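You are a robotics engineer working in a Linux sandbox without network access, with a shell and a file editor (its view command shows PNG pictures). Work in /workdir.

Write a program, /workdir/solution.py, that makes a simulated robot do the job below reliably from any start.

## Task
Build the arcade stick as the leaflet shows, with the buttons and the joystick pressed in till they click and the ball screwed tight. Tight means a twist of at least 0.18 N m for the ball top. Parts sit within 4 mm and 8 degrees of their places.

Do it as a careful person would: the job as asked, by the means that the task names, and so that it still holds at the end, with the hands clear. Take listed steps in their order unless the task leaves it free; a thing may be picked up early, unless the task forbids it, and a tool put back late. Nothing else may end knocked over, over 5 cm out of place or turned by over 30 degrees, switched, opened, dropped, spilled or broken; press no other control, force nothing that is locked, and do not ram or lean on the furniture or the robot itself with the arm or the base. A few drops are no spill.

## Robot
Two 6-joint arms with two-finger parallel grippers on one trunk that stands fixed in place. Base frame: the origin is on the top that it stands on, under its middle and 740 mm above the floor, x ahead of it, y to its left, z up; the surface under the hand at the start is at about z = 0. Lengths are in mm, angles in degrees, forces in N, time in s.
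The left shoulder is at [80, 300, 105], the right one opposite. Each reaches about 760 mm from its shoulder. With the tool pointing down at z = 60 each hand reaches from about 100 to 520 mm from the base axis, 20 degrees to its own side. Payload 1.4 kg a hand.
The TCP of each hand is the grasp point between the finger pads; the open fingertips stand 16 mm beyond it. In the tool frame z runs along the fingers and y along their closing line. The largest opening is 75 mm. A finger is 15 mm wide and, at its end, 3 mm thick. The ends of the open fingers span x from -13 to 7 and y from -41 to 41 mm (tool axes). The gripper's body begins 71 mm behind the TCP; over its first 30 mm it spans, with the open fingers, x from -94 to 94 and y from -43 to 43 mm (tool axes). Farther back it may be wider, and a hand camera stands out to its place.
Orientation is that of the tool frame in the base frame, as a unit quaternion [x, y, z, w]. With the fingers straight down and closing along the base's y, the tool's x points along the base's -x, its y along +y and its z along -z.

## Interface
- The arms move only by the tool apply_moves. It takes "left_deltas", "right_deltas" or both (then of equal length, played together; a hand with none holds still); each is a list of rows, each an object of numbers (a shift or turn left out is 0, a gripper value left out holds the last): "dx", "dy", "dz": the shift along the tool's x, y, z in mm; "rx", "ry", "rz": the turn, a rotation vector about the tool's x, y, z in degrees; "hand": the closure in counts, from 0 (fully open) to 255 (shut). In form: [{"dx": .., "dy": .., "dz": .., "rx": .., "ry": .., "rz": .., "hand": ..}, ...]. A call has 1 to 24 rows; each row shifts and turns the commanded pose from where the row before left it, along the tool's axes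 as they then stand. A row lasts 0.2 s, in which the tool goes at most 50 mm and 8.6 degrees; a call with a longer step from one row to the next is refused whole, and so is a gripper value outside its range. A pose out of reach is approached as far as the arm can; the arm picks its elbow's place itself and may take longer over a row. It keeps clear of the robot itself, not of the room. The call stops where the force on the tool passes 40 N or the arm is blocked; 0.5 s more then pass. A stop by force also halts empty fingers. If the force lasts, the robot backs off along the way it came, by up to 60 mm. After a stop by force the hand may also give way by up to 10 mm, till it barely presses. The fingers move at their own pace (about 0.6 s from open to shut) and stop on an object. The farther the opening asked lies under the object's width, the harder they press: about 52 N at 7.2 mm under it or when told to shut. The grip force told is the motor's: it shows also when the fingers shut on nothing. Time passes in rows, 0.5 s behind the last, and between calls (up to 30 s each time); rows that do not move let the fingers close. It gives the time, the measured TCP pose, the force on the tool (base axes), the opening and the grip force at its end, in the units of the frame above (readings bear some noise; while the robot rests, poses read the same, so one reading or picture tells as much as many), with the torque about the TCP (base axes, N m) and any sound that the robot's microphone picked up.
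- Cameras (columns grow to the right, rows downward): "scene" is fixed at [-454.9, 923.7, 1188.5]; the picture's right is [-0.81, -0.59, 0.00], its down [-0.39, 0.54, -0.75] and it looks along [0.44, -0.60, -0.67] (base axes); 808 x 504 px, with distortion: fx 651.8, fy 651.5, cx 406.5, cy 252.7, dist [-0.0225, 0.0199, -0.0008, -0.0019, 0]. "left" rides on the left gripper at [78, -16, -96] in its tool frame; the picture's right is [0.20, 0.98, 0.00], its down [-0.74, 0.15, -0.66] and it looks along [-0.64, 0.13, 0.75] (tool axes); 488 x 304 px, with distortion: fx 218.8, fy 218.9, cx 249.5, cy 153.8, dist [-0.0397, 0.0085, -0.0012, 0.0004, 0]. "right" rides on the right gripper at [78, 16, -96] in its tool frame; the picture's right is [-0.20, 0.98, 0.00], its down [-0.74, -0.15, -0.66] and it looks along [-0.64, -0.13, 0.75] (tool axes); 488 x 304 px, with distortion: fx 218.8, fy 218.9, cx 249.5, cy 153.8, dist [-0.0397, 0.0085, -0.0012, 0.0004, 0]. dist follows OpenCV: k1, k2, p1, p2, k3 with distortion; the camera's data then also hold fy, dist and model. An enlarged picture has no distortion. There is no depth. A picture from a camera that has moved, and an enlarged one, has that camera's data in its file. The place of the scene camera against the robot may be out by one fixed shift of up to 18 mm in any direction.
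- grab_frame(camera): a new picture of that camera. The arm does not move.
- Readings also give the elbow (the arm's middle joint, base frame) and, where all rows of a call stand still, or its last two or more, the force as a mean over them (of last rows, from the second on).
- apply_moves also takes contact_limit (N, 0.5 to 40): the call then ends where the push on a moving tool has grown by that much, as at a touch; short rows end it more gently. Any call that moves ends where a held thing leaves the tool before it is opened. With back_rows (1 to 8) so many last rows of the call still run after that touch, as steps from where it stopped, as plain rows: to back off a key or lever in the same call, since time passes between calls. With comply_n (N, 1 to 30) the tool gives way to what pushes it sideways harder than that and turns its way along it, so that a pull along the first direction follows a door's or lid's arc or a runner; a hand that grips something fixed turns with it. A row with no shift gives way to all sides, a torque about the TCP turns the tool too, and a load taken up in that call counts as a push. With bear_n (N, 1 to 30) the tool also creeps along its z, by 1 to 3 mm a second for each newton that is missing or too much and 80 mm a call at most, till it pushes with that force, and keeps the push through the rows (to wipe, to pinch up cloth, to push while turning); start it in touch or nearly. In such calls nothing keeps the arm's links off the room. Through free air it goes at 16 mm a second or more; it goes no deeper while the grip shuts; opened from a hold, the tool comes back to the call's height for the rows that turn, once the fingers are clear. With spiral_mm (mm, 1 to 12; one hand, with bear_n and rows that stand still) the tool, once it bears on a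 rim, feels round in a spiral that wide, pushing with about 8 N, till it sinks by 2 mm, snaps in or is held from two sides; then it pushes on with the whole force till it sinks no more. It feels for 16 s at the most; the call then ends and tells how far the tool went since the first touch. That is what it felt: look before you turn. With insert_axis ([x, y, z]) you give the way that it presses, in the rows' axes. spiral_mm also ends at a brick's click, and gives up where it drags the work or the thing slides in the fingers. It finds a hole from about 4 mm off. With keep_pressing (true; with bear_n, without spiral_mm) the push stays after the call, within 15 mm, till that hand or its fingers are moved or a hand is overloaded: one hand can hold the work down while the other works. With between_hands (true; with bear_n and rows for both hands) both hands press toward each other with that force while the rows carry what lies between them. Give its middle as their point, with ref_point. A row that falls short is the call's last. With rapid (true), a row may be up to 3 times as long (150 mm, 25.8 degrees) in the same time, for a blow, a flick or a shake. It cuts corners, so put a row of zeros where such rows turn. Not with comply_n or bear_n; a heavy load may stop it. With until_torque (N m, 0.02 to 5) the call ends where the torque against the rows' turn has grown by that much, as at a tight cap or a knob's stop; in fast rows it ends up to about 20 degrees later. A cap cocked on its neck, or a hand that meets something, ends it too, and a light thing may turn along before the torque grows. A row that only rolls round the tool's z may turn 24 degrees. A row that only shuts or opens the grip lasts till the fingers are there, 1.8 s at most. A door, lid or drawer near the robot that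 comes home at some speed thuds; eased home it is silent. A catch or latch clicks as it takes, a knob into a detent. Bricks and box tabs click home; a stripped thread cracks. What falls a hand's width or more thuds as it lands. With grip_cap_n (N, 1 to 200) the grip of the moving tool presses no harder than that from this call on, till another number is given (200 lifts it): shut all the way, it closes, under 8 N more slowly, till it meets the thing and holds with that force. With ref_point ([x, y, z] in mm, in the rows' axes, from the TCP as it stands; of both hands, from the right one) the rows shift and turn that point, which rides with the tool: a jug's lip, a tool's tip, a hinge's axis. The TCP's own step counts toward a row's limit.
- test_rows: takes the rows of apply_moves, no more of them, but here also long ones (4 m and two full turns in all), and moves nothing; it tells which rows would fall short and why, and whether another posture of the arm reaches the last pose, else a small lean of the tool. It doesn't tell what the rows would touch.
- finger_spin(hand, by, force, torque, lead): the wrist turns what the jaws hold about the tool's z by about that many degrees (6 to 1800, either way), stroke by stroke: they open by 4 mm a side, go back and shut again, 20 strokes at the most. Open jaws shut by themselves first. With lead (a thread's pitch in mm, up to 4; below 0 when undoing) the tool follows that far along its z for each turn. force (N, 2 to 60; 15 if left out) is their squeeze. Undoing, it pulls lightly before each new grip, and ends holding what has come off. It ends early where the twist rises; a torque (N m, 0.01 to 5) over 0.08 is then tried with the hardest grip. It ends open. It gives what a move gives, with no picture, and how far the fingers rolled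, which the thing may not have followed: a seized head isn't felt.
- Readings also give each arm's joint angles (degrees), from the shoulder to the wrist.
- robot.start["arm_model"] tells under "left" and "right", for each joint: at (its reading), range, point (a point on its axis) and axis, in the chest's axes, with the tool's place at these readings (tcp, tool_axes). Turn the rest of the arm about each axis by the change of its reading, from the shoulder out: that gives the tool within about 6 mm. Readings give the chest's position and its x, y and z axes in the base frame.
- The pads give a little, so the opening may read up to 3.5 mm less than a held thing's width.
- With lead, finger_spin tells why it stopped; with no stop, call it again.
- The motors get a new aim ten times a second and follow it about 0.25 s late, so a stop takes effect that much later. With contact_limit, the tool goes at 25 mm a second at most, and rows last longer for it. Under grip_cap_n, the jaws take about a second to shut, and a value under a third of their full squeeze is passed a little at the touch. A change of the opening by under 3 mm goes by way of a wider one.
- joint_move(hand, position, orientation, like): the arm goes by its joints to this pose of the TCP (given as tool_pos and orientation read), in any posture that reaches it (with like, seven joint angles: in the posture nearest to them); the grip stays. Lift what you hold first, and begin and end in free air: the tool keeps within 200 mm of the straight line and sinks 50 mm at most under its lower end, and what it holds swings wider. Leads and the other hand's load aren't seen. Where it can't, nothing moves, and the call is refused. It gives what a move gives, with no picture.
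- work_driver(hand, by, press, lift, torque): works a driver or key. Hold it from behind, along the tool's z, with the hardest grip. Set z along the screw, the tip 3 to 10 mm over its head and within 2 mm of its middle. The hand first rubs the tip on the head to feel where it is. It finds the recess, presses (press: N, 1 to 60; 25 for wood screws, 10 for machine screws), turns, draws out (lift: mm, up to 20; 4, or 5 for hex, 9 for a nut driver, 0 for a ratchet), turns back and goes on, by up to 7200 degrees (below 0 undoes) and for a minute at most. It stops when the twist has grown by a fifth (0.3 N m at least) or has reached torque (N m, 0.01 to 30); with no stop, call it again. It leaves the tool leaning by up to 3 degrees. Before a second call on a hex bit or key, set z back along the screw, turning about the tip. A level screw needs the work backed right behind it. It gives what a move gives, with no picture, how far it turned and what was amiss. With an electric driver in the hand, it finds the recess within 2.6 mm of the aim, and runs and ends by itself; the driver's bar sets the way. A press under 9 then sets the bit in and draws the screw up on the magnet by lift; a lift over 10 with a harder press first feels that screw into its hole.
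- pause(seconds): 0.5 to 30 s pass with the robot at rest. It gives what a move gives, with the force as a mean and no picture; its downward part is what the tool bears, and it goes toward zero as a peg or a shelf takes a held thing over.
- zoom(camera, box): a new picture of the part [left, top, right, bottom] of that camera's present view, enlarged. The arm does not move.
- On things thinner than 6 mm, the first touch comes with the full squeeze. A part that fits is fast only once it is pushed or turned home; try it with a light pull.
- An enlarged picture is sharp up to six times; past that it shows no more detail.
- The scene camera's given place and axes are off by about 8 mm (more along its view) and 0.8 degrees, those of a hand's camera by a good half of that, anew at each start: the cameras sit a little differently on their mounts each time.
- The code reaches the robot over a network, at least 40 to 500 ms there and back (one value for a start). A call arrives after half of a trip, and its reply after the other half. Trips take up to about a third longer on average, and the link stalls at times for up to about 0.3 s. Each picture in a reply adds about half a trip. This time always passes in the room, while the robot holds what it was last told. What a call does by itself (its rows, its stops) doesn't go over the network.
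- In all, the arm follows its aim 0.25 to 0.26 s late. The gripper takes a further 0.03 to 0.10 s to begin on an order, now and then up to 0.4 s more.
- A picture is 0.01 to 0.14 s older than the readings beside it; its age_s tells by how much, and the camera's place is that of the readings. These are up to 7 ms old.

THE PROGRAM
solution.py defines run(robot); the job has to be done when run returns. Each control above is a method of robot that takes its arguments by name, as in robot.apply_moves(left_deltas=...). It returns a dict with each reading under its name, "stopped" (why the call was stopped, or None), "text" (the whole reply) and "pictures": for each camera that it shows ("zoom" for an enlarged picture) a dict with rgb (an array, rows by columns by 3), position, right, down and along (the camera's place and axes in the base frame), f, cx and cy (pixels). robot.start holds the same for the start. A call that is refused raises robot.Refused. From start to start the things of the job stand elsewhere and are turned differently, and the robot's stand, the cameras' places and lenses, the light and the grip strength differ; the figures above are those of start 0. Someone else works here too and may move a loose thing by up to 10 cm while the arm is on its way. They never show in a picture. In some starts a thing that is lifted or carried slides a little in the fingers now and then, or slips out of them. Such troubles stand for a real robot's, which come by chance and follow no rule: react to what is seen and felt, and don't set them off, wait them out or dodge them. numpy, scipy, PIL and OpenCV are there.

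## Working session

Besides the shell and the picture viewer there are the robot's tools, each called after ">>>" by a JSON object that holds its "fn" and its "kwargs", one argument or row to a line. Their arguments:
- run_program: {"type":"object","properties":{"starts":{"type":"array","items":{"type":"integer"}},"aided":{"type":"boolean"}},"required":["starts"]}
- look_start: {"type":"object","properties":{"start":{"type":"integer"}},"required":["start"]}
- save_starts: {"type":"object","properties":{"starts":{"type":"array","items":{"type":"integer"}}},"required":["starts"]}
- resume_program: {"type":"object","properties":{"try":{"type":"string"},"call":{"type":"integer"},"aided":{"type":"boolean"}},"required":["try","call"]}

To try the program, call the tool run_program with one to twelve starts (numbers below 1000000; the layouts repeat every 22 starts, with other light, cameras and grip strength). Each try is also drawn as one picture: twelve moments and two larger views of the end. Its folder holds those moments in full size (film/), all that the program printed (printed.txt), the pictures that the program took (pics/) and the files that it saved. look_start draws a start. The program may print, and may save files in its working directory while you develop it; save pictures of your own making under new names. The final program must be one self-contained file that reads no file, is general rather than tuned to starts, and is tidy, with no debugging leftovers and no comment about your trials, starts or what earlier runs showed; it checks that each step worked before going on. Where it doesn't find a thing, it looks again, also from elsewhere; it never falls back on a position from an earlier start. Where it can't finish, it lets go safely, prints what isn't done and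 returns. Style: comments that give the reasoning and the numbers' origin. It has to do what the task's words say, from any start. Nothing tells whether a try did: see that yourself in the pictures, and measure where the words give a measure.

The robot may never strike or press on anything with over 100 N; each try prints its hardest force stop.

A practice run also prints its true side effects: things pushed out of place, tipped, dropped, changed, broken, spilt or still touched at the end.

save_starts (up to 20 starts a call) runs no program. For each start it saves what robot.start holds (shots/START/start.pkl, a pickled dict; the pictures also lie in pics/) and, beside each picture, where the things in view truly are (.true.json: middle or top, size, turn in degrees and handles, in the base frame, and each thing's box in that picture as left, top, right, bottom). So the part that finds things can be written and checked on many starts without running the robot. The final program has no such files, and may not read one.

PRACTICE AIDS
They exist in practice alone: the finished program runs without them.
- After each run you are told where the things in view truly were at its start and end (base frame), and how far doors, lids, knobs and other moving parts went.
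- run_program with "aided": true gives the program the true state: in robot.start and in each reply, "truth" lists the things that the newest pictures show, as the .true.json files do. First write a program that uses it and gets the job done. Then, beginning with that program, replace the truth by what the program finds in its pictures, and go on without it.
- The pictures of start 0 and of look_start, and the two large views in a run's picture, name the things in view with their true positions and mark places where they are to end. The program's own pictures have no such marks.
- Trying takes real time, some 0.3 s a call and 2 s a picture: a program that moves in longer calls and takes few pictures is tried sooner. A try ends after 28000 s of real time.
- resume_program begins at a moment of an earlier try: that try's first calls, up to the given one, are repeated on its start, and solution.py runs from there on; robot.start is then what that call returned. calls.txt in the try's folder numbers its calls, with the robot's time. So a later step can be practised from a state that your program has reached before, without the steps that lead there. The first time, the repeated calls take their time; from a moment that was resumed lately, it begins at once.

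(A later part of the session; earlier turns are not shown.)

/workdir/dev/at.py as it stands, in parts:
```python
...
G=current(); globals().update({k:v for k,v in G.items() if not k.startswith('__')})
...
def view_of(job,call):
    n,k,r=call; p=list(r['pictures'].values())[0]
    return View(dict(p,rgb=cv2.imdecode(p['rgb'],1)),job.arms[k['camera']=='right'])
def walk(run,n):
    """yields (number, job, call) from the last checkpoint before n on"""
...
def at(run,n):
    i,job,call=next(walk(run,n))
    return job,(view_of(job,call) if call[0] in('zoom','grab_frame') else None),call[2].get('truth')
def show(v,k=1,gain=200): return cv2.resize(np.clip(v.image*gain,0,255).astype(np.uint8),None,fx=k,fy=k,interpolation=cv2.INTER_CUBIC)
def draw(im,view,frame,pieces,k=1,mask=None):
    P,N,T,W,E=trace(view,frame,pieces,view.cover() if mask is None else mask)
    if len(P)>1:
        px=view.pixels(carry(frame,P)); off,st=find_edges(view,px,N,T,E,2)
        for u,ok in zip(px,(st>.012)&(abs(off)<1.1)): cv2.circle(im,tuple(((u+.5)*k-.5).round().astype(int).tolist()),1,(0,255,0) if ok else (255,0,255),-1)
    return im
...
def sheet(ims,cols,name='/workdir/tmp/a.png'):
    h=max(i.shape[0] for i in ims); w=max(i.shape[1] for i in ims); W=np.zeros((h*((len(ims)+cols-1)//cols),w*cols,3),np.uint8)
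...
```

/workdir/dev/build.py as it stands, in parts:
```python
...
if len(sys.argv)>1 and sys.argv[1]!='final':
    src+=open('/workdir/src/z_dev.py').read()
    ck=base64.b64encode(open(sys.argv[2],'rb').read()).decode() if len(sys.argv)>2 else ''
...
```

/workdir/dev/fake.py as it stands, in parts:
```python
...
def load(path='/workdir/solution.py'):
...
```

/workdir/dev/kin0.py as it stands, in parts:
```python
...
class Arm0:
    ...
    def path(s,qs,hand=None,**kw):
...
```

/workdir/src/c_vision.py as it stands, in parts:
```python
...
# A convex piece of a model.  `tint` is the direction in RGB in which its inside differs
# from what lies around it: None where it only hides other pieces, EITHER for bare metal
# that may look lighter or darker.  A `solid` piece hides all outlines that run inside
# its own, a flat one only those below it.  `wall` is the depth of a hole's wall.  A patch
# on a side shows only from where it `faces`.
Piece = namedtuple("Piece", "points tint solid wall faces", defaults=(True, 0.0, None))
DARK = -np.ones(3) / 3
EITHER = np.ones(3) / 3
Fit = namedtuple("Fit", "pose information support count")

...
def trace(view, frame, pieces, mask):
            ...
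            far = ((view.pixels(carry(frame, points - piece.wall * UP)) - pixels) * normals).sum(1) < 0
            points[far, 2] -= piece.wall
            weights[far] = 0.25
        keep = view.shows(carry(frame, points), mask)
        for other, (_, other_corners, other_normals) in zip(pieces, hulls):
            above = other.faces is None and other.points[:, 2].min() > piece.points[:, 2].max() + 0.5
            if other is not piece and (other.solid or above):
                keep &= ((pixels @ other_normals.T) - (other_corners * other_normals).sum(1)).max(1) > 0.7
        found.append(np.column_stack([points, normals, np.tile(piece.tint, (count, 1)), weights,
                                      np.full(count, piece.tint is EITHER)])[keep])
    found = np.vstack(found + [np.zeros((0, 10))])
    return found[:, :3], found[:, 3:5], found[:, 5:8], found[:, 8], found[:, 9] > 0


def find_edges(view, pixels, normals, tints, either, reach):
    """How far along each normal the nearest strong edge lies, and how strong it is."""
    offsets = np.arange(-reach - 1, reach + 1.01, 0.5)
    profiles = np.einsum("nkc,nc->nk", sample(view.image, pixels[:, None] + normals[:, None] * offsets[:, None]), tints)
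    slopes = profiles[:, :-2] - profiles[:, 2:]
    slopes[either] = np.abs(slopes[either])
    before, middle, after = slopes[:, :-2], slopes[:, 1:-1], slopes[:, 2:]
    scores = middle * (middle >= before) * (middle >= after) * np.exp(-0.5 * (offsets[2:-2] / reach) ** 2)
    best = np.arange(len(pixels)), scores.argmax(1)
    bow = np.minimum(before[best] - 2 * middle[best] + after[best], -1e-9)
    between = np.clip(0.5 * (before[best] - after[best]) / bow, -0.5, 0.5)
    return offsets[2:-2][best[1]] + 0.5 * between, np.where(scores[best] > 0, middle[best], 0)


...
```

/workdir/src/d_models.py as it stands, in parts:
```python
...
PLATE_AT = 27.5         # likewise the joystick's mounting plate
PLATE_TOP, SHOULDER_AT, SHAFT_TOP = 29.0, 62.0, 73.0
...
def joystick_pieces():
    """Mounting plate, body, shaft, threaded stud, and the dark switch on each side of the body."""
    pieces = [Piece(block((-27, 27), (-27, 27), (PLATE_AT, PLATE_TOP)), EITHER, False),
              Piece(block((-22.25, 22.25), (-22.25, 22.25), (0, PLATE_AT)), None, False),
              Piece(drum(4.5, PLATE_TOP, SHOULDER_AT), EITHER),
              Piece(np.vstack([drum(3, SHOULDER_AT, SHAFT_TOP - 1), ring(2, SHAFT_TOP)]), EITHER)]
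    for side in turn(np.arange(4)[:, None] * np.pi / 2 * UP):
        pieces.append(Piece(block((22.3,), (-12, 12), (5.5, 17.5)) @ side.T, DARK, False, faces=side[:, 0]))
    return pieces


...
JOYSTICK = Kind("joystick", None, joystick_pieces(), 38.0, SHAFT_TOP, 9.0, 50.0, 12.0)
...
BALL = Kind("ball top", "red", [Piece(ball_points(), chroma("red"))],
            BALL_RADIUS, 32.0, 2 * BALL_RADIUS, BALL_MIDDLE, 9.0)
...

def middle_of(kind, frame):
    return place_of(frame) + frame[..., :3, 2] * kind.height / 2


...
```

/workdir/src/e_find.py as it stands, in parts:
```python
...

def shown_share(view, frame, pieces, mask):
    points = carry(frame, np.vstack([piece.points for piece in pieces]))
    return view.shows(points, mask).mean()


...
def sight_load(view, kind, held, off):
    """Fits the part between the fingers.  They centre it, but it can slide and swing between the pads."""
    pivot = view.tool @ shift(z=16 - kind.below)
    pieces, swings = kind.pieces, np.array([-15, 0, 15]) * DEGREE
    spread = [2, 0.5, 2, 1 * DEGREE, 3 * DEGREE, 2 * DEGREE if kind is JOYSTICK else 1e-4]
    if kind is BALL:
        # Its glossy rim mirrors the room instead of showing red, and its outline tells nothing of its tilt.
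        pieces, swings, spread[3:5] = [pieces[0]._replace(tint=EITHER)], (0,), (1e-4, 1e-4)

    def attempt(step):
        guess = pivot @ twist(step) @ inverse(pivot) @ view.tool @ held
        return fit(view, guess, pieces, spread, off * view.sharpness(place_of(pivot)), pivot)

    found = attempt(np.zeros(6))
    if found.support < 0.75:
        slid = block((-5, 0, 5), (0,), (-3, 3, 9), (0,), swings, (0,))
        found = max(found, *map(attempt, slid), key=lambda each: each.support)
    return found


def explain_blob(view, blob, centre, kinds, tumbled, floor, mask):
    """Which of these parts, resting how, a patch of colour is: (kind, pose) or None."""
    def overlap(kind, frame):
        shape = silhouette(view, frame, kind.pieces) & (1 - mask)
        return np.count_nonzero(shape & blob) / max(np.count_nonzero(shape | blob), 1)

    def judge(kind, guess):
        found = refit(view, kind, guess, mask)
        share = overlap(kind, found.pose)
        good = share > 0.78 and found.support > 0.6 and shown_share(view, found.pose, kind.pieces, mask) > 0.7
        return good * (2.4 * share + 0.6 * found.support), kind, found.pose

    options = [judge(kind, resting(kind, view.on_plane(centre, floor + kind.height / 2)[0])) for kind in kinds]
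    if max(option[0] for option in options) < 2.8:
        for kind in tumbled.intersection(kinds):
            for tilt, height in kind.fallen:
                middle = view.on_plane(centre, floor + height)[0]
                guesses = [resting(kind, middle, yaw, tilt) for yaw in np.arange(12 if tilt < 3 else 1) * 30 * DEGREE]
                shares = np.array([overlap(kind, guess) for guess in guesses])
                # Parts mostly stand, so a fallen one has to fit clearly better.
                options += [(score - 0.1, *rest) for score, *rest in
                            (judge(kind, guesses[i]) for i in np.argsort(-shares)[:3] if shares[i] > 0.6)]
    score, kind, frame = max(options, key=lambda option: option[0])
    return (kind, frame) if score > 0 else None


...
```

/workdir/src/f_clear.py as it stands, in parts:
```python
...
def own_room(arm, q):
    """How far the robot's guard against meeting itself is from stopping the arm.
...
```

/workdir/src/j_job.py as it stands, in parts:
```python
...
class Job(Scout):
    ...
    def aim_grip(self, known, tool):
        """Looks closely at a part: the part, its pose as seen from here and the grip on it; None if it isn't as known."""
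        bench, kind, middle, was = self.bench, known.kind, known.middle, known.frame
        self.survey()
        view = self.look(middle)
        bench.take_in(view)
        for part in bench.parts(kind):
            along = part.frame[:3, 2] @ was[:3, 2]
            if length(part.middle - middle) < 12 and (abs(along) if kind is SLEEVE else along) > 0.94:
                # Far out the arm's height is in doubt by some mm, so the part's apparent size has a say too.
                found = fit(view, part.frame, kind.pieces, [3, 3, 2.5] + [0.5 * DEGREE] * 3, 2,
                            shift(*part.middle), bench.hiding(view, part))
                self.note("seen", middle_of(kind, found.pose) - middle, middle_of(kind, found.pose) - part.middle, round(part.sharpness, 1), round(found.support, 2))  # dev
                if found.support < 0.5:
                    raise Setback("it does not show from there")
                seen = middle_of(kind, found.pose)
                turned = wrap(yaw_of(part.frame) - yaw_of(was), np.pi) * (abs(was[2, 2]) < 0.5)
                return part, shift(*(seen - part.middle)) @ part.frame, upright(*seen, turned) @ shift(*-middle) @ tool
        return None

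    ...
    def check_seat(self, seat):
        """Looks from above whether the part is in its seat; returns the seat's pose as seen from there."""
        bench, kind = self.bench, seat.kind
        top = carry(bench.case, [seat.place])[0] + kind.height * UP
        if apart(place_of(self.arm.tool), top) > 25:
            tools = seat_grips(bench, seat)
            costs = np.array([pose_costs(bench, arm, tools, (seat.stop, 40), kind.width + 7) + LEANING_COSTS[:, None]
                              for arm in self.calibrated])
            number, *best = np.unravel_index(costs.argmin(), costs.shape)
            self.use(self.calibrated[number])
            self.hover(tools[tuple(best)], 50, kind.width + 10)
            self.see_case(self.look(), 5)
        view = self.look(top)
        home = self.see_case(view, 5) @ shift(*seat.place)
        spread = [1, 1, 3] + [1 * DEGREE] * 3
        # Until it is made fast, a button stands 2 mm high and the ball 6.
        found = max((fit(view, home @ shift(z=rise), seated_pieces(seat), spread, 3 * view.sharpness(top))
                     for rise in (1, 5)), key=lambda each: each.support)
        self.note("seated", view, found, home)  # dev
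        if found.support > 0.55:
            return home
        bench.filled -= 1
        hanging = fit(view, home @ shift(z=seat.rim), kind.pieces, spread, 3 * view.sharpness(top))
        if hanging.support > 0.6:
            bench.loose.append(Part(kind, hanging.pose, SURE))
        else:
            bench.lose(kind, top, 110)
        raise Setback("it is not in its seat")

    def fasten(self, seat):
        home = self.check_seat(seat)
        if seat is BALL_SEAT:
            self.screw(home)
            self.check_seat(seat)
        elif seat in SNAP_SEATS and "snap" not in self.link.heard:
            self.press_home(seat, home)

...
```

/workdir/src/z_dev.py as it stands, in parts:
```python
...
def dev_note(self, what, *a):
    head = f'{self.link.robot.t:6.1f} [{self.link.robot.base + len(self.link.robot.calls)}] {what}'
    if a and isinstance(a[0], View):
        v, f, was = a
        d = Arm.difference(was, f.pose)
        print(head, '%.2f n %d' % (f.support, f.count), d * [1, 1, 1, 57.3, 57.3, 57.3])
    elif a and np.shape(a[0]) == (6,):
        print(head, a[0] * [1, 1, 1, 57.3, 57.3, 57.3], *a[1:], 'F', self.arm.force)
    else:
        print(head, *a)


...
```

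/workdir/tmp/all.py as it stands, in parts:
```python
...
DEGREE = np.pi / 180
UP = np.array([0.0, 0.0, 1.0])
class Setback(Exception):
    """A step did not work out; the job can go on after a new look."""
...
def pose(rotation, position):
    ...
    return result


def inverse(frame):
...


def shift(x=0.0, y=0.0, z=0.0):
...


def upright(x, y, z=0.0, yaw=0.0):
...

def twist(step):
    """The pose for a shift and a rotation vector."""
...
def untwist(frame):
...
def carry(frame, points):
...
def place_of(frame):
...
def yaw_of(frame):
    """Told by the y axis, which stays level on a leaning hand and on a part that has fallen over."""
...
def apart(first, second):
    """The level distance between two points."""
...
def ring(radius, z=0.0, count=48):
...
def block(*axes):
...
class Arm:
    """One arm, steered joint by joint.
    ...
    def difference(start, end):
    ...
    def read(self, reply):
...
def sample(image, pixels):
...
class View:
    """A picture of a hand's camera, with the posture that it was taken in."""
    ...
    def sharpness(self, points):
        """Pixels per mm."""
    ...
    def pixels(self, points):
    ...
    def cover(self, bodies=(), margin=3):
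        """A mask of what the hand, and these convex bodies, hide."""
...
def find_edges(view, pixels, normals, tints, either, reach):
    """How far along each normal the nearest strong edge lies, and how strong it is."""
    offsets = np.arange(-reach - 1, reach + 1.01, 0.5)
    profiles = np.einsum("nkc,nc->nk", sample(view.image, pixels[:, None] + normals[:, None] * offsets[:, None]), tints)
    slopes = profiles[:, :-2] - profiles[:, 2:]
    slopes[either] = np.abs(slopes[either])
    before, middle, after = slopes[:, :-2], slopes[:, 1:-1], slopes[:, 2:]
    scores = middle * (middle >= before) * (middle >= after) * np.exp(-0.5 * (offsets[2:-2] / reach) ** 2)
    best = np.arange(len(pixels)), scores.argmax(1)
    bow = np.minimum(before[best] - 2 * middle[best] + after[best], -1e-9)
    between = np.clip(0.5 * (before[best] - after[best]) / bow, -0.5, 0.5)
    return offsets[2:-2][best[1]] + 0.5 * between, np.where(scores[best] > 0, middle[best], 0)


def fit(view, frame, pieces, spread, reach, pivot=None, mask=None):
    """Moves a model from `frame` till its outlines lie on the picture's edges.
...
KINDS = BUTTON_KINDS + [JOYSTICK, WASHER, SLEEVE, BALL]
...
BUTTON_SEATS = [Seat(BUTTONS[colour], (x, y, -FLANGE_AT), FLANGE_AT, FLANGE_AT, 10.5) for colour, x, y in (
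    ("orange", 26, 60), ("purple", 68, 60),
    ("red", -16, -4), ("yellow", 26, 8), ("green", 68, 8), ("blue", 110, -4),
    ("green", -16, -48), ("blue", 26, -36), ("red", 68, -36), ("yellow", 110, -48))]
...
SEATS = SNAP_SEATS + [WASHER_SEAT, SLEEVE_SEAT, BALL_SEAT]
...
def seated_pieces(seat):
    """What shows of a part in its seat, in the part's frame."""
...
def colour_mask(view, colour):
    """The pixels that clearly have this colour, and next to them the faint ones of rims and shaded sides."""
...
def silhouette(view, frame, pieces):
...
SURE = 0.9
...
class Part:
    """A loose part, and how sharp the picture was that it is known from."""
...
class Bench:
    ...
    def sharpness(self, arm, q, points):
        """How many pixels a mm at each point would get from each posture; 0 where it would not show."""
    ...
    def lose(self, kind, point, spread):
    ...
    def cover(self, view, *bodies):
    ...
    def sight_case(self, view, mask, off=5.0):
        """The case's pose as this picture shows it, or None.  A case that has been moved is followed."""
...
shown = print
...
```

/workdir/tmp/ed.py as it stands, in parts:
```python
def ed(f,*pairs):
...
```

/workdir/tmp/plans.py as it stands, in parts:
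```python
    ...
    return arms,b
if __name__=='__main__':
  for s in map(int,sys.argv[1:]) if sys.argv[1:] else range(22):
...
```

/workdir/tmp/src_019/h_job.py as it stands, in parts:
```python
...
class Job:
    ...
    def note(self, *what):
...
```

View /workdir/tmp/a.png

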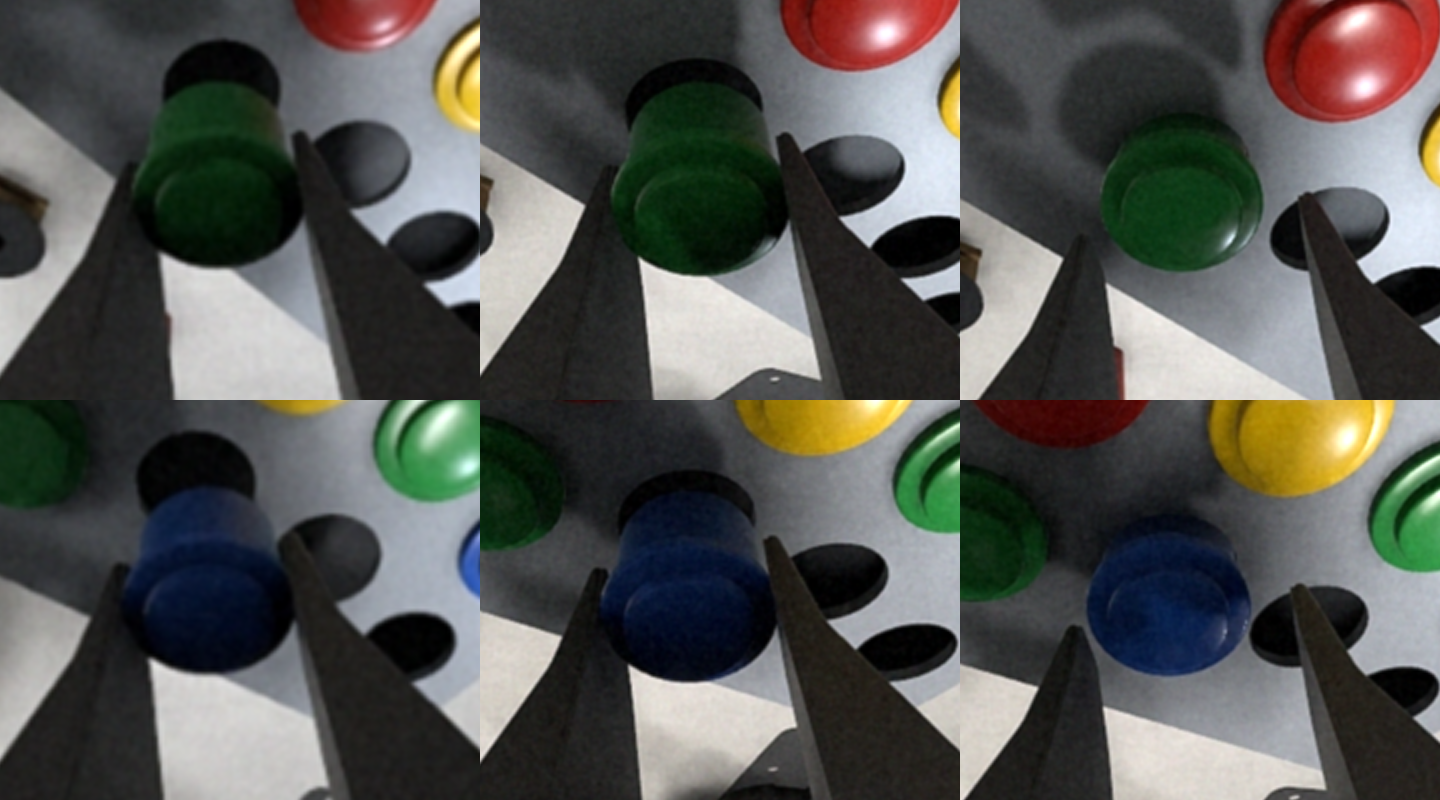

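```bash
cd /workdir; sed -n 1,60p src/h_plan.py; cat > tmp/hv.py <<'E'
# collects held views: (run, call, kind name, view, nominal held)
exec(open('/workdir/dev/at.py').read())
import re,os
def lines(run):
    d=glob.glob(f'/workdir/runs/{run}*')[0]
    f=d+'/notes.txt' if os.path.exists(d+'/notes.txt') else d+'/printed.txt'
    return open(f).read().split('\n')
out=[]
for run in ['022_start%d'%i for i in range(44,56)]+['023_start50','024_start50','025_start67','025_start72','025_start75','026_start78','026_start89','026_start94']:
    ev={}; kind=None
    for l in lines(run):
        m=re.match(r'\s*[\d.]+ \[(\d+)\] (--- |gripped|held|seated)(.*)',l)
        if not m: continue
        if m[2]=='--- ': kind=re.split(' left | right ',m[3])[0]
        else: ev[int(m[1])]=(m[2],kind)
    if not ev or not glob.glob(f'/workdir/runs/{run}/ck_*'): continue
    n=0; held=None
    for i,job,call in walk(run,1):
        if i not in ev: continue
        what,name=ev[i]; kind=[k for k in KINDS if k.name==name][0]
        if what=='gripped':
            tool=job.arm.tool; mid=carry(tool,[[0,0,16-kind.below]])[0]
            held=inverse(tool)@upright(*(mid-kind.grip*UP),yaw_of(tool)); age=0
        elif what=='held' and call[0] in('zoom','grab_frame') and held is not None:
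            v=view_of(job,call); v.arm=None; v.image=v.image.astype(np.float16)
            out.append((run,i,name,age,dict(v.__dict__),held)); age+=1; n+=1
    shown(run,n)
pickle.dump(out,open('/workdir/tmp/held.pkl','wb'))
E
python3 tmp/hv.py; ls -la tmp/held.pkl
```

```text
# ---------------------------------------------------------------- choosing grips

YAWS = np.arange(24) * 15 * DEGREE
# Leaning outward the hand reaches farther, leaning inward nearer to its own column.  At the
# ends of this range the camera and the fingers' roots come within 10 mm of the table.
PITCHES = np.array([0, 6, 12, 18, 26, 34, 42, -10, -19, -28, -36]) * DEGREE
# A leaning hand sees and presses less well.
LEANING_COSTS = (PITCHES / (14 * DEGREE)) ** 2
STOPOVER_COST = 5.0
JAW_ROOM = 14.0   # the fingers come down this much wider than the part
Plan = namedtuple("Plan", "cost arm part tool direct")


def tip_height(tools):
    return carry(tools, [(-6.1, 0, 16), (6.5, 0, 16)])[..., 2].min(-1)


def grips_on(kind, frame, yaws=YAWS, floor=0.0, grip=None):
    """The tool's poses, by pitch and yaw, that hold a part at `grip` along its axis."""
    rotation = hand_turn(yaws + yaw_of(frame)[..., None, None], PITCHES[:, None])
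    point = (place_of(frame) + (grip or kind.grip) * frame[..., :3, 2])[..., None, None, :]
    tools = pose(rotation, point - rotation[..., 2] * (16 - kind.below))
    # Where the fingertips would meet the floor, the grip is less deep.
    return tools @ upright(0, 0, np.maximum(floor + 1.5 - tip_height(tools), 0) / rotation[..., 2, 2])


def pose_costs(bench, arm, tools, rises, opening, without=None):
    """How bad each pose of the tool is, taken at these heights above itself; infinite where it won't do."""
    q, found = arm.solve(np.array([shift(z=rise) @ tools for rise in rises]))
    costs, usable = np.full(tools.shape[:-2], np.inf), found.all(0)
    if usable.any():
        places = place_of(tools).reshape(-1, 3)
        solids = bench.solids(arm, places[places[:, 0].argsort()[len(places) // 2]], without)
        other, spheres = bench.other(arm), hand_spheres(opening)
        # The hand comes down from above, so it has to fit past the parked one there too.
        overhead = gap(carried(shift(z=90) @ tools[usable], spheres), arm_solids(other, parked(other))) - 5
        room = np.minimum(clearance(arm, q[:, usable], solids, spheres).min(0), overhead)
        slack, elbow = arm.range_left(q[:, usable]).min(0), q[:, usable, 2].min(0) / DEGREE
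        # Little room, a joint near its end, a far turned wrist and a nearly straight elbow all count.
        costs[usable] = (np.where(room > -1, 4 * np.exp(-room / 5) + 12 * np.exp(-np.maximum(room, -1)), np.inf)
                         + np.exp(-slack / (3 * DEGREE)) + 12 * np.exp(-slack / DEGREE)
                         + 0.1 * q[0, usable, 5] ** 2 + 10 * np.exp(-elbow / 20) + 8 * np.exp((25 - elbow) / 6))
    for failed in (tool for other, tool in bench.shunned if other is arm):
        # Within about 40 mm or 25 degrees of a pose that has failed, the same is to be feared.
        costs += 8 * np.exp(-(length(Arm.difference(tools, failed) * [1, 1, 1, 90, 90, 90]) / 40) ** 2)
    return costs


def taking_costs(bench, arm, kind, tools, without):
    return pose_costs(bench, arm, tools, (0, 25), kind.width + JAW_ROOM, without)


def seating_costs(bench, arm, seat, tools):
    return pose_costs(bench, arm, tools, (seat.stop, seat.entry + 8), seat.kind.width + 7)


def seat_grips(bench, seat):
    return grips_on(seat.kind, bench.case @ shift(*seat.place))


022_start45 28
022_start46 2
022_start47 4
022_start48 9
022_start49 21
022_start50 10
022_start51 12
022_start52 19
022_start53 13
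022_start54 8
022_start55 7
025_start67 19
025_start72 29
025_start75 28
026_start78 16
026_start89 63
026_start94 14
-rw-r--r-- 1 agent agent 270911218 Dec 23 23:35 tmp/held.pkl
```

```bash
cd /workdir; cat > tmp/hv2.py <<'E'
exec(open('/workdir/dev/at.py').read())
data=pickle.load(open('/workdir/tmp/held.pkl','rb'))
def mk(d):
    v=View.__new__(View); v.__dict__.update(d); v.image=v.image.astype(np.float32); return v
def make(w,mode):
  def edges(view,pixels,normals,tints,either,reach):
    offsets = np.arange(-reach - 1, reach + 1.01, 0.5)
    pr = sample(view.image, pixels[:, None] + normals[:, None] * offsets[:, None])
    if 'sqrt' in mode: pr=np.sqrt(np.maximum(pr,0)+.02)*1.4
    d = pr[:, :-2] - pr[:, 2:]
    slopes=np.einsum('nkc,nc->nk',d,tints)
    col=np.abs(tints.sum(1))<1e-6
    lum=np.abs(d.mean(2)) if 'dark' not in mode else np.maximum(-d.mean(2),0)
    slopes=slopes+w*col[:,None]*lum
    slopes[either]=np.abs(slopes[either])
    before, middle, after = slopes[:, :-2], slopes[:, 1:-1], slopes[:, 2:]
    scores = middle * (middle >= before) * (middle >= after) * np.exp(-0.5 * (offsets[2:-2] / reach) ** 2)
    best = np.arange(len(pixels)), scores.argmax(1)
    bow = np.minimum(before[best] - 2 * middle[best] + after[best], -1e-9)
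    between = np.clip(0.5 * (before[best] - after[best]) / bow, -0.5, 0.5)
    return offsets[2:-2][best[1]] + 0.5 * between, np.where(scores[best] > 0, middle[best], 0)
  return edges
variants=[(0,''),(0,'sqrt'),(.15,''),(.3,''),(.15,'dark'),(.3,'dark'),(.15,'sqrt'),(.3,'sqrt dark')]
if __name__=='__main__':
  for w,mode in variants:
    G['find_edges']=make(w,mode); rows=[]; pairs=[]; last=None
    for run,i,name,age,d,held in data:
        if 'button' not in name or age>1: continue
        kind=[k for k in KINDS if k.name==name][0]; v=mk(d)
        piv=v.tool@shift(z=16-kind.below)
        f=fit(v,v.tool@held,kind.pieces,[2,.5,2,DEGREE,3*DEGREE,1e-4],4*v.sharpness(place_of(piv)),piv)
        dev=Arm.difference(held,inverse(v.tool)@f.pose)*[1,1,1,57.3,57.3,57.3]
        rows.append(np.r_[f.support,dev[:5]])
        if age==1: pairs.append(dev[:5]-last)
        last=dev[:5]
    rows=np.array(rows); pairs=np.array(pairs)
    shown(w,mode,len(rows),'support pct',np.percentile(rows[:,0],[0,2,10,50]),'median',np.median(rows[:,1:],0),'p90|dev|',np.percentile(abs(rows[:,1:]-np.median(rows[:,1:],0)),90,0),'pairs rms',np.sqrt((pairs**2).mean(0)))
E
python3 tmp/hv2.py
```

```text
0  232 support pct [0.47 0.61 0.8  0.95] median [-0.18 -0.1  -0.01 -0.02  0.11] p90|dev| [2.27 0.48 2.47 0.69 2.  ] pairs rms [0.57 0.19 0.95 0.46 1.55]
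0 sqrt 232 support pct [0.55 0.66 0.73 0.84] median [ 0.86  0.13 -0.66 -0.23  0.6 ] p90|dev| [2.47 0.6  2.82 0.83 2.98] pairs rms [0.8  0.36 1.13 0.57 2.56]
0.15  232 support pct [0.72 0.8  0.91 1.  ] median [-0.03 -0.07 -0.33 -0.02  0.27] p90|dev| [2.19 0.43 2.2  0.62 1.69] pairs rms [0.34 0.15 0.57 0.4  1.28]
0.3  232 support pct [0.72 0.83 0.92 0.98] median [-0.03 -0.09 -0.46 -0.04  0.14] p90|dev| [2.19 0.45 2.21 0.63 1.7 ] pairs rms [0.29 0.16 0.51 0.41 1.2 ]
0.15 dark 232 support pct [0.69 0.79 0.88 0.97] median [-0.05 -0.06 -0.29 -0.04  0.23] p90|dev| [2.21 0.42 2.33 0.6  1.72] pairs rms [0.38 0.15 0.61 0.37 1.28]
0.3 dark 232 support pct [0.38 0.55 0.78 0.94] median [ 0.31 -0.02 -0.49 -0.11  0.15] p90|dev| [3.69 0.7  3.58 0.81 2.34] pairs rms [2.96 0.69 3.17 0.82 1.71]
0.15 sqrt 232 support pct [0.6  0.72 0.8  0.92] median [ 0.53  0.04 -0.61 -0.21  0.09] p90|dev| [2.44 0.54 2.32 0.72 2.44] pairs rms [0.57 0.27 0.99 0.5  1.68]
0.3 sqrt dark 232 support pct [0.37 0.51 0.64 0.8 ] median [ 1.52  0.29 -1.65 -0.38  0.46] p90|dev| [3.96 0.86 4.31 1.09 3.33] pairs rms [2.51 0.66 3.05 0.84 2.43]
```

```bash
cd /workdir; cat runs/02[2-8]*/notes.txt runs/022*/printed.txt 2>/dev/null | grep " seated " | awk '{for(i=1;i<=NF;i++) if($i=="seated") print $(i+1)}' | sort -n | awk '{a[NR]=$1} END{print NR; for(i=1;i<=14;i++) printf "%s ", a[i]; print "... median", a[int(NR/2)]}'; cat > tmp/e.py <<'E'
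exec(open('/workdir/tmp/ed.py').read())
ed('src/c_vision.py', '''        found.append(np.column_stack([points, normals, np.tile(piece.tint, (count, 1)), weights,
                                      np.full(count, piece.tint is EITHER)])[keep])
    found = np.vstack(found + [np.zeros((0, 10))])
    return found[:, :3], found[:, 3:5], found[:, 5:8], found[:, 8], found[:, 9] > 0
''', '''        found.append(np.column_stack([points, normals, np.tile(piece.tint, (count, 1)), weights,
                                      np.full(count, piece.either)])[keep])
    found = np.vstack(found + [np.zeros((0, 10))])
    return found[:, :3], found[:, 3:5], found[:, 5:8], found[:, 8], found[:, 9]
''', '''    profiles = np.einsum("nkc,nc->nk", sample(view.image, pixels[:, None] + normals[:, None] * offsets[:, None]), tints)
    slopes = profiles[:, :-2] - profiles[:, 2:]
    slopes[either] = np.abs(slopes[either])
''', '''    profiles = sample(view.image, pixels[:, None] + normals[:, None] * offsets[:, None])
    steps = profiles[:, :-2] - profiles[:, 2:]
    slopes = np.einsum("nkc,nc->nk", steps, tints) + either[:, None] * np.abs(steps.mean(2))
''', '''# from what lies around it: None where it only hides other pieces, EITHER for bare metal
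# that may look lighter or darker.  A `solid` piece hides all outlines that run inside
# its own, a flat one only those below it.  `wall` is the depth of a hole's wall.  A patch
# on a side shows only from where it `faces`.
Piece = namedtuple("Piece", "points tint solid wall faces", defaults=(True, 0.0, None))
DARK = -np.ones(3) / 3
EITHER = np.ones(3) / 3
''', '''# from what lies around it, None where it only hides other pieces.  A `solid` piece hides
# all outlines that run inside its own, a flat one only those below it.  `wall` is the depth
# of a hole's wall.  A patch on a side shows only from where it `faces`.  `either` is how
# much an edge counts that is only lighter or darker, as on bare metal.
Piece = namedtuple("Piece", "points tint solid wall faces either", defaults=(True, 0.0, None, 0.0))
DARK, GREY = -np.ones(3) / 3, np.zeros(3)
''')
ed('src/d_models.py', '(PLATE_AT, PLATE_TOP)), EITHER, False),', '(PLATE_AT, PLATE_TOP)), GREY, False, either=1),',
 'SHOULDER_AT), EITHER),', 'SHOULDER_AT), GREY, either=1),', 'ring(2, SHAFT_TOP)]), EITHER)]', 'ring(2, SHAFT_TOP)]), GREY, either=1)]',
 '''def middle_of(kind, frame):''', '''def glossy(kind):
    """The pieces for measuring a part that is known to be there: a rim may mirror the room and show no colour."""
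    return [piece._replace(either=0.25) if kind.colour else piece for piece in kind.pieces]


def middle_of(kind, frame):''')
between('src/e_find.py', '    pieces, swings = kind.pieces', 'def explain_blob', '''    spread = np.array([2, 0.5, 2, 1 * DEGREE, 3 * DEGREE, 2 * DEGREE if kind is JOYSTICK else 1e-4])
    swings = np.array([-15, 0, 15]) * DEGREE
    if kind is BALL:
        swings, spread[3:] = (0,), 1e-4   # its outline tells nothing of its tilt

    def attempt(step):
        guess = pivot @ twist(step) @ inverse(pivot) @ view.tool @ held
        return fit(view, guess, glossy(kind), spread, off * view.sharpness(place_of(pivot)), pivot)

    found = attempt(np.zeros(6))
    if found.support < 0.75:
        slid = max(map(attempt, block((-5, 0, 5), (0,), (-3, 3, 9), (0,), swings, (0,))), key=lambda each: each.support)
        # Of so many attempts, one fits a little better by chance.
        return slid if slid.support > found.support + 0.15 else found
    return found


''')
ed('src/j_job.py', 'found = fit(view, part.frame, kind.pieces, [3, 3, 2.5]', 'found = fit(view, part.frame, glossy(kind), [3, 3, 2.5]')
E
python3 tmp/e.py; grep -n EITHER src/*.py; cat > tmp/hv3.py <<'E'
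exec(open('/workdir/tmp/hv2.py').read().split('def make')[0])
for w in (.25,.6):
  G['glossy']=lambda kind:[p._replace(either=w) if kind.colour else p for p in kind.pieces]
  for run,i,name,age,d,held in data:
    if name!='ball top' or i>500: continue
    kind=BALL; v=mk(d)
    f=sight_load(v,kind,shift(z=-2)@held,4)
    shown(w,run,i,round(f.support,2),carry(inverse(v.tool)@f.pose,[[0,0,14.5]])[0])
for run,i,name,age,d,held in data:
    if name in('ball top',) or 'button' in name: continue
    kind=[k for k in KINDS if k.name==name][0]; v=mk(d)
    f=sight_load(v,kind,held,4)
    if age<2: shown(run,i,name,round(f.support,2),Arm.difference(held,inverse(v.tool)@f.pose)*[1,1,1,57.3,57.3,57.3])
E
python3 tmp/hv3.py
```

```text
133
0.00 0.00 0.00 0.00 0.06 0.07 0.09 0.10 0.18 0.25 0.28 0.28 0.30 0.39 ... median 1.00
0.25 026_start89 451 1.0 [0.61 0.35 4.01]
0.25 026_start89 453 0.75 [1.04 0.31 4.21]
0.25 026_start89 457 0.78 [0.81 0.17 4.  ]
0.25 026_start89 459 0.68 [-0.22  0.73  4.71]
0.25 026_start89 469 0.81 [0.91 0.29 3.86]
0.25 026_start89 480 0.83 [0.76 0.41 4.07]
0.6 026_start89 451 0.97 [0.3  0.44 4.3 ]
0.6 026_start89 453 0.9 [1.07 0.37 4.18]
0.6 026_start89 457 0.78 [1.14 0.05 3.69]
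0.6 026_start89 459 0.93 [1.81 0.11 2.73]
0.6 026_start89 469 0.85 [1.19 0.08 3.44]
0.6 026_start89 480 0.83 [1.24 0.01 3.32]
022_start45 332 joystick 0.19 [ 3.17  0.29 -5.21 -0.34  1.36  0.29]
022_start45 334 joystick 0.2 [ 0.03 -2.   -2.61  1.28 -1.47  0.82]
022_start45 401 dust washer 0.92 [-0.7   0.26  0.97 -0.3  -0.97  0.  ]
022_start45 403 dust washer 0.96 [-0.32  0.25  0.41 -0.27 -0.85 -0.  ]
025_start72 297 joystick 0.34 [ 1.3  -0.71 -0.01  0.56  0.51  2.84]
025_start72 299 joystick 0.32 [-0.53 -1.31  0.81  1.32 -0.15  0.51]
025_start72 333 dust washer 0.95 [ 0.29  0.    0.01 -0.39 -0.21  0.  ]
025_start72 335 dust washer 0.95 [ 0.19 -0.02  0.06 -0.22 -0.3  -0.  ]
025_start72 439 dust washer 0.73 [-4.2   0.57  2.3  -0.06  3.03  0.  ]
025_start72 441 dust washer 0.74 [-5.03  0.37  3.75  0.93  1.1   0.  ]
025_start75 331 joystick 0.24 [ 2.58 -0.84 -4.36  0.66  0.49 -0.89]
025_start75 333 joystick 0.18 [ 1.73  1.8  -0.73 -2.54  1.02 -2.89]
025_start75 362 dust washer 0.95 [ 2.65 -0.07  1.27  0.02  0.15 -0.  ]
025_start75 364 dust washer 0.95 [ 2.62 -0.    1.2  -0.01 -0.69  0.  ]
026_start89 305 joystick 0.26 [ 5.43 -0.98 -3.5   0.18  5.43  1.17]
026_start89 307 joystick 0.18 [ 3.46 -0.06 -1.21 -0.66  5.41  2.82]
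026_start89 330 dust washer 1.0 [ 0.77  0.09  0.51 -0.37 -0.91 -0.  ]
026_start89 332 dust washer 0.95 [ 1.07  0.18  0.12 -0.68 -0.45  0.  ]
026_start89 379 shaft sleeve 0.87 [-0.1  -0.07 -1.97  0.12  1.93 -0.  ]
026_start89 381 shaft sleeve 0.96 [ 0.48  0.03 -2.65  0.06  3.08 -0.  ]
026_start89 431 shaft sleeve 1.0 [0.59 0.02 0.13 0.01 0.63 0.  ]
026_start89 433 shaft sleeve 1.0 [ 0.9   0.13 -0.13  0.12  1.17 -0.  ]
```

```bash
cd /workdir; cat > tmp/sv.py <<'E'
exec(open('/workdir/tmp/hv.py').read().split('out=[]')[0])
rows=[]
for run in ['022_start%d'%i for i in range(44,56)]+['025_start67','025_start72','025_start75','026_start78','026_start89','026_start94']:
    ev={}
    for l in lines(run):
        m=re.match(r'\s*[\d.]+ \[(\d+)\] seated ([\d.]+)',l)
        if m: ev[int(m[1])]=float(m[2])
    cks=[int(c.split('ck_')[1][:4]) for c in sorted(glob.glob(f'/workdir/runs/{run}/ck_*seat.bin'))]
    if not ev or not cks: continue
    for i,job,call in walk(run,1):
        if i not in ev or call[0] not in('zoom','grab_frame'): continue
        k=sum(c<i for c in cks); seat=SEATS[k]; kind=seat.kind
        if not kind.colour: continue
        v=view_of(job,call); b=job.bench; b.filled=k+1; b.done=k
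        t=[x for x in call[2].get('truth',[]) if 'case' in x['name']]
        if t and apart(np.array(t[0]['centre'],float),place_of(b.case))>12: continue
        case=b.sight_case(v,v.cover(),5)
        if case is None: continue
        home=case@shift(*seat.place); top=place_of(home)+kind.height*UP
        pieces=[p._replace(either=.25) for p in seated_pieces(seat)]
        f=max((fit(v,home@shift(z=r),pieces,[1,1,3,4*DEGREE,4*DEGREE,1e-4],3*v.sharpness(top)) for r in ((1,8,15) if seat in BUTTON_SEATS else (1,5))),key=lambda e:e.support)
        shape=silhouette(v,f.pose,pieces)&(1-v.cover()); share=colour_mask(v,kind.colour)[shape>0].mean()
        tr=sorted([x for x in call[2].get('truth',[]) if kind.colour in x['name'] or kind.name.split()[-1] in x['name']],key=lambda x:apart(np.array(x['centre'],float),top))
        rows.append((ev[i],f.support,share))
        if min(rows[-1])<0.75: shown(run,i,kind.name,'old',ev[i],'new %.2f share %.2f'%rows[-1][1:],untwist(inverse(home)@f.pose)[:3].round(1),tr and (np.round(np.array(tr[0]['centre'])-place_of(home)-kind.height/2*UP),tr[0]['tilt']))
shown(len(rows),np.percentile(rows,[15,25,50],0))
E
python3 tmp/sv.py
```

```text
025_start67 326 red button old 0.0 new 0.78 share 0.00 [ -2.8   0.3 -17.1] (array([ 4., 45.,  0.]), 0)
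025_start67 451 red button old 0.0 new 0.77 share 0.00 [ -1.4   3.  -14.3] (array([ 4., 43., -1.]), 0)
025_start67 517 red button old 0.0 new 0.76 share 0.00 [ -2.9   0.1 -16.9] (array([ 4., 44., -0.]), 0)
026_start78 211 green button old 0.69 new 0.82 share 0.96 [ 1.1 -0.5 13.6] (array([-5.,  1., 13.]), 11)
026_start78 230 blue button old 0.39 new 0.83 share 1.00 [ 1.  -0.8 14.6] (array([-7.,  1., 15.]), 12)
026_start78 386 blue button old 0.3 new 0.39 share 0.97 [-0.4 -1.1 17.2] (array([-5.,  0., 16.]), 12)
026_start78 544 blue button old 0.28 new 0.43 share 0.99 [ 0.4 -0.5 15.5] (array([-5.,  1., 15.]), 12)
026_start78 644 blue button old 0.28 new 0.41 share 0.96 [ 0.3  1.8 -0.5] (array([-4.,  1., 15.]), 12)
026_start89 494 ball top old 0.0 new 0.26 share 0.18 [0.9 0.4 3.5] (array([  9., -71., -57.]), 0)
95 [[0.92 0.94 1.  ]
 [0.97 0.97 1.  ]
 [1.   1.   1.  ]]
```

```bash
cd /workdir; cat > tmp/e.py <<'E'
exec(open('/workdir/tmp/ed.py').read())
between('src/j_job.py', '        spread = [1, 1, 3] + [1 * DEGREE] * 3\n', '    def fasten(', '''
        def fitted(rise, pieces):
            return fit(view, home @ shift(z=rise), pieces, [1, 1, 3] + [1 * DEGREE] * 3, 3 * view.sharpness(top))

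        hanging = fitted(seat.rim, kind.pieces)
        # Until it is made fast, the ball stands 6 mm high, a button 2, or more if it has stuck aslant.
        shares = [colour_share(view, kind, home @ shift(z=rise), seated_pieces(seat)) for rise in (1, 6, 12) if kind.colour]
        self.note("seated", view, fitted(1, seated_pieces(seat)), home, np.round(shares, 2).tolist(), round(hanging.support, 2))  # dev
        if hanging.support > 0.7 and hanging.pose[2, 3] - home[2, 3] > 18:
            bench.loose.append(Part(kind, hanging.pose, SURE))
        elif max(shares) > 0.8 if shares else fitted(1, seated_pieces(seat)).support > 0.55:
            return home
        else:
            bench.lose(kind, top, 110)
        bench.filled -= 1
        raise Setback("it is not in its seat")

''')
ed('src/e_find.py', '''def shown_share(''', '''def colour_share(view, kind, frame, pieces):
    shape = silhouette(view, frame, pieces) & (1 - view.cover())
    return np.count_nonzero(shape & colour_mask(view, kind.colour)) / max(np.count_nonzero(shape), 1)


def shown_share(''')
ed('src/z_dev.py', "v, f, was = a\n", "v, f, was = a[:3]\n", "d * [1, 1, 1, 57.3, 57.3, 57.3])", "d * [1, 1, 1, 57.3, 57.3, 57.3], *a[3:])")
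E
python3 tmp/e.py; cat > tmp/v4.py <<'E'
exec(open('/workdir/dev/at.py').read())
ims=[]
for i,job,(n,k,rep) in walk('026_start94',211):
    if i>225: break
    arm=job.arms[1]
    if n in('zoom','grab_frame'):
        if i in (212,213,215): ims.append(show(view_of(job,(n,k,rep)),1))
        shown(i,n,[(t['name'],t['centre']) for t in rep.get('truth',[]) if 'blue' in t['name'] and t['centre'][2]<20]); continue
    shown(i,n,len(k.get('right_deltas',[])),'q',np.degrees(arm.q).round(1),'tool',place_of(arm.tool).round(1),'yaw',round(yaw_of(arm.tool)/DEGREE),'F',arm.force,'T',arm.torque,arm.opening,'room',own_room(arm,arm.q[None]).round(1))
sheet(ims,3)
E
python3 tmp/v4.py; sed -n 40,125p src/f_clear.py
```

```text
211 apply_moves 8 q [-13.8 -14.  126.   81.1  86.1  15.5] tool [ 176.1 -305.    98.9] yaw -30 F [0.9 0.4 0.4] T [0.04 0.06 0.  ] 46.8 room [18.8]
212 grab_frame [('blue arcade button', [162.0, -300.0, 15.0])]
213 zoom [('blue arcade button', [162.0, -300.0, 15.0])]
214 apply_moves 9 q [-12.6 -12.5 140.1  65.8  86.1  16.6] tool [ 163.4 -299.6   35.6] yaw -30 F [-1.1 -1.7 10.3] T [ 0.05 -0.71 -0.16] 46.4 room [5.5]
215 apply_moves 9 q [-13.  -15.7 135.4  73.1  86.3  16.2] tool [ 162.7 -300.5   62.7] yaw -30 F [-0.5  0.3 -1.4] T [ 0.01 -0.02 -0.01] 56.9 room [12.]
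216 apply_moves 13 q [-19.6 -16.7 127.8  81.2  85.   24.6] tool [ 172.2 -306.5   98.4] yaw -45 F [ 0.  -0.6  0.5] T [0.04 0.03 0.  ] 48.0 room [9.4]
217 grab_frame [('blue arcade button', [162.0, -300.0, 15.0])]
218 zoom [('blue arcade button', [162.0, -300.0, 15.0])]
219 apply_moves 9 q [-18.5 -15.  141.7  65.8  84.7  25.7] tool [ 163.  -299.8   35.8] yaw -45 F [-1.9 -4.  13. ] T [-0.07 -0.8  -0.17] 47.6 room [1.5]
220 apply_moves 9 q [-18.6 -18.2 137.   73.3  85.4  25.8] tool [ 161.3 -301.2   62.6] yaw -45 F [-0.8 -0.3 -1.7] T [ 0.01 -0.02  0.03] 57.3 room [3.4]
221 apply_moves 14 q [-13.3 -14.8 126.7  81.3  86.2  15.8] tool [ 171.9 -303.7   98.2] yaw -30 F [-0.2 -1.4  1.9] T [0.07 0.01 0.02] 47.6 room [14.9]
222 grab_frame [('blue arcade button', [162.0, -300.0, 15.0])]
223 zoom [('blue arcade button', [162.0, -300.0, 15.0])]
224 apply_moves 9 q [-12.8 -12.3 140.1  65.9  86.2  16.6] tool [ 163.1 -300.    35.6] yaw -30 F [-1.4 -3.4 11.9] T [ 0.13 -0.73 -0.1 ] 47.2 room [5.6]
225 apply_moves 9 q [-13.1 -15.7 135.6  73.1  86.2  16.6] tool [ 161.8 -300.    62.3] yaw -30 F [-0.3  1.  -0.8] T [-0.06 -0.01  0.02] 57.3 room [12.4]
    if kind is JOYSTICK:
        return [solid(frame, (-27, 27), (-27, 27), (0, PLATE_TOP)), post(frame, 4.5, 0, SHAFT_TOP)]
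    if kind in BUTTON_KINDS:
        return [post(frame, kind.radius, 0, 25.7), post(frame, kind.radius - 4.7, 0, kind.height)]
    return [post(frame, kind.radius, 0, kind.height)]


def hand_spheres(opening):
    """Spheres that fill the fingers, the gripper's body and the camera's bracket, in the tool's frame."""
    spheres = [(x, y, -86, 15) for x in (-79, -55, -32, -8) for y in (-28, 0, 28)]
    spheres += [(40, 0, -100, 20), (-44, 0, -125, 30)]
    # Height, back edge and thickness of a finger, from its tip to its root.
    for z, back, thick in ((14.6, -6, 2.7), (8, -12, 4), (0, -19, 5.5), (-10, -26, 7), (-20, -33, 11),
                           (-30, -40, 15), (-42, -64, 20), (-58, -98, 25)):
        xs = np.linspace(back + thick / 2, 7 - thick / 2, int((7 - back) / max(thick, 6)) + 1)
        spheres += [(x, side * (opening + thick) / 2, z, thick / 2) for x in xs for side in (-1, 1)]
    return np.array(spheres)


def load_spheres(kind, held):
    rims = [ring(kind.radius, z, 12) for z in (0, min(kind.height, 30))]
    return np.pad(carry(held, np.vstack(rims)), ((0, 0), (0, 1)))


def carried(tool, spheres):
    centres = carry(tool, spheres[:, :3])
    return np.concatenate([centres, np.broadcast_to(spheres[:, 3:], centres.shape[:-1] + (1,))], -1)


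def limbs(arm, q):
    """The tool's pose, and the arm as rods (start, end, radius): upper arm, forearm, wrist, two motors."""
    tool, axes, points = arm.true_chain(q)
    shoulder, elbow, wrist = (points[..., i, :] for i in (1, 2, 3))
    knuckle, palm = np.moveaxis(carry(tool, [[-44, 0, -166], [-44, 0, -125]]), -2, 0)
    return tool, [(shoulder, elbow, 40), (elbow, wrist, 42), (wrist, knuckle, 38), (knuckle, palm, 32),
                  (knuckle - 45 * axes[..., 4, :], knuckle - 70 * axes[..., 4, :], 38)]


def arm_solids(arm, q):
    tool, rods = limbs(arm, q)
    return [rod(*each) for each in rods] + [solid(tool, (-94, 102), (-62, 62), (-125, -40)),
                                            solid(tool, (-45, 7), (-50, 50), (-40, 16))]


def arm_bodies(arm, q):
    """The arm as convex bodies, for what it hides in a picture."""
    tool, rods = limbs(arm, q)
    cube = block(*[(-1, 1)] * 3)
    return [np.vstack([start + radius * cube, end + radius * cube]) for start, end, radius in rods] + [
        carry(tool, block((-94, 102), (-62, 62), (-125, 16)))]


def foot_solids(arm):
    """The arm's column, and the plate that it is bolted on."""
    frame = arm.foot @ shift(*arm.base[:2])
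    return [post(frame, 50, 0, 145), solid(frame, (-40, 40), (-100, 100), (0, 8))]


def own_room(arm, q):
    """How far the robot's guard against meeting itself is from stopping the arm.

    That guard goes by the joints' readings and by rounded shapes.  These spheres (camera, body,
    fingers) and the foot's were fitted, to 5 mm, to where test_rows reports a meeting.
    """
    tool, _, points = arm.chain(q)
    spheres = carried(tool, np.array([(84, 1.25 * arm.given_mount[1, 3], -139, 25), (-42, 0, -78, 61),
                                      (0, 42, -62, 19), (0, -42, -62, 19), (3, 29, -2, 12), (3, -29, -2, 12)]))
    foot = shift(*arm.base[:2])
    centres, upper_arm = spheres[..., :3] - points[..., 1:2, :], points[..., 2:3, :] - points[..., 1:2, :]
    share = np.clip((centres * upper_arm).sum(-1) / length(upper_arm) ** 2, 0, 1)[..., None]
    return np.minimum(gap(spheres, [post(foot, 50, 0, 144), solid(foot, (-34, 34), (-103, 103), (0, 64))]),
                      (length(centres - share * upper_arm) - spheres[..., 3]).min(-1) - 42) - 7


def clearance(arm, q, solids, riders):
    """How far the arm and the spheres that ride with its tool stay from the solids, in each posture."""
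    tool, rods = limbs(arm, q)
    spheres = []
    for start, end, radius in rods:
        count = 1 + int(np.ceil(length(end - start).max() / 45))
        centres = np.moveaxis(np.linspace(start, end, count), 0, -2)
        spheres.append(np.concatenate([centres, np.full(centres.shape[:-1] + (1,), radius)], -1))
    riders = np.vstack([riders, [*carry(arm.given_mount, [(0, 0, -10)])[0], 24]])   # the camera
    return np.minimum.reduce([gap(np.concatenate(spheres, -2), solids), own_room(arm, q),
                              gap(carried(tool, riders), solids + foot_solids(arm))])
```

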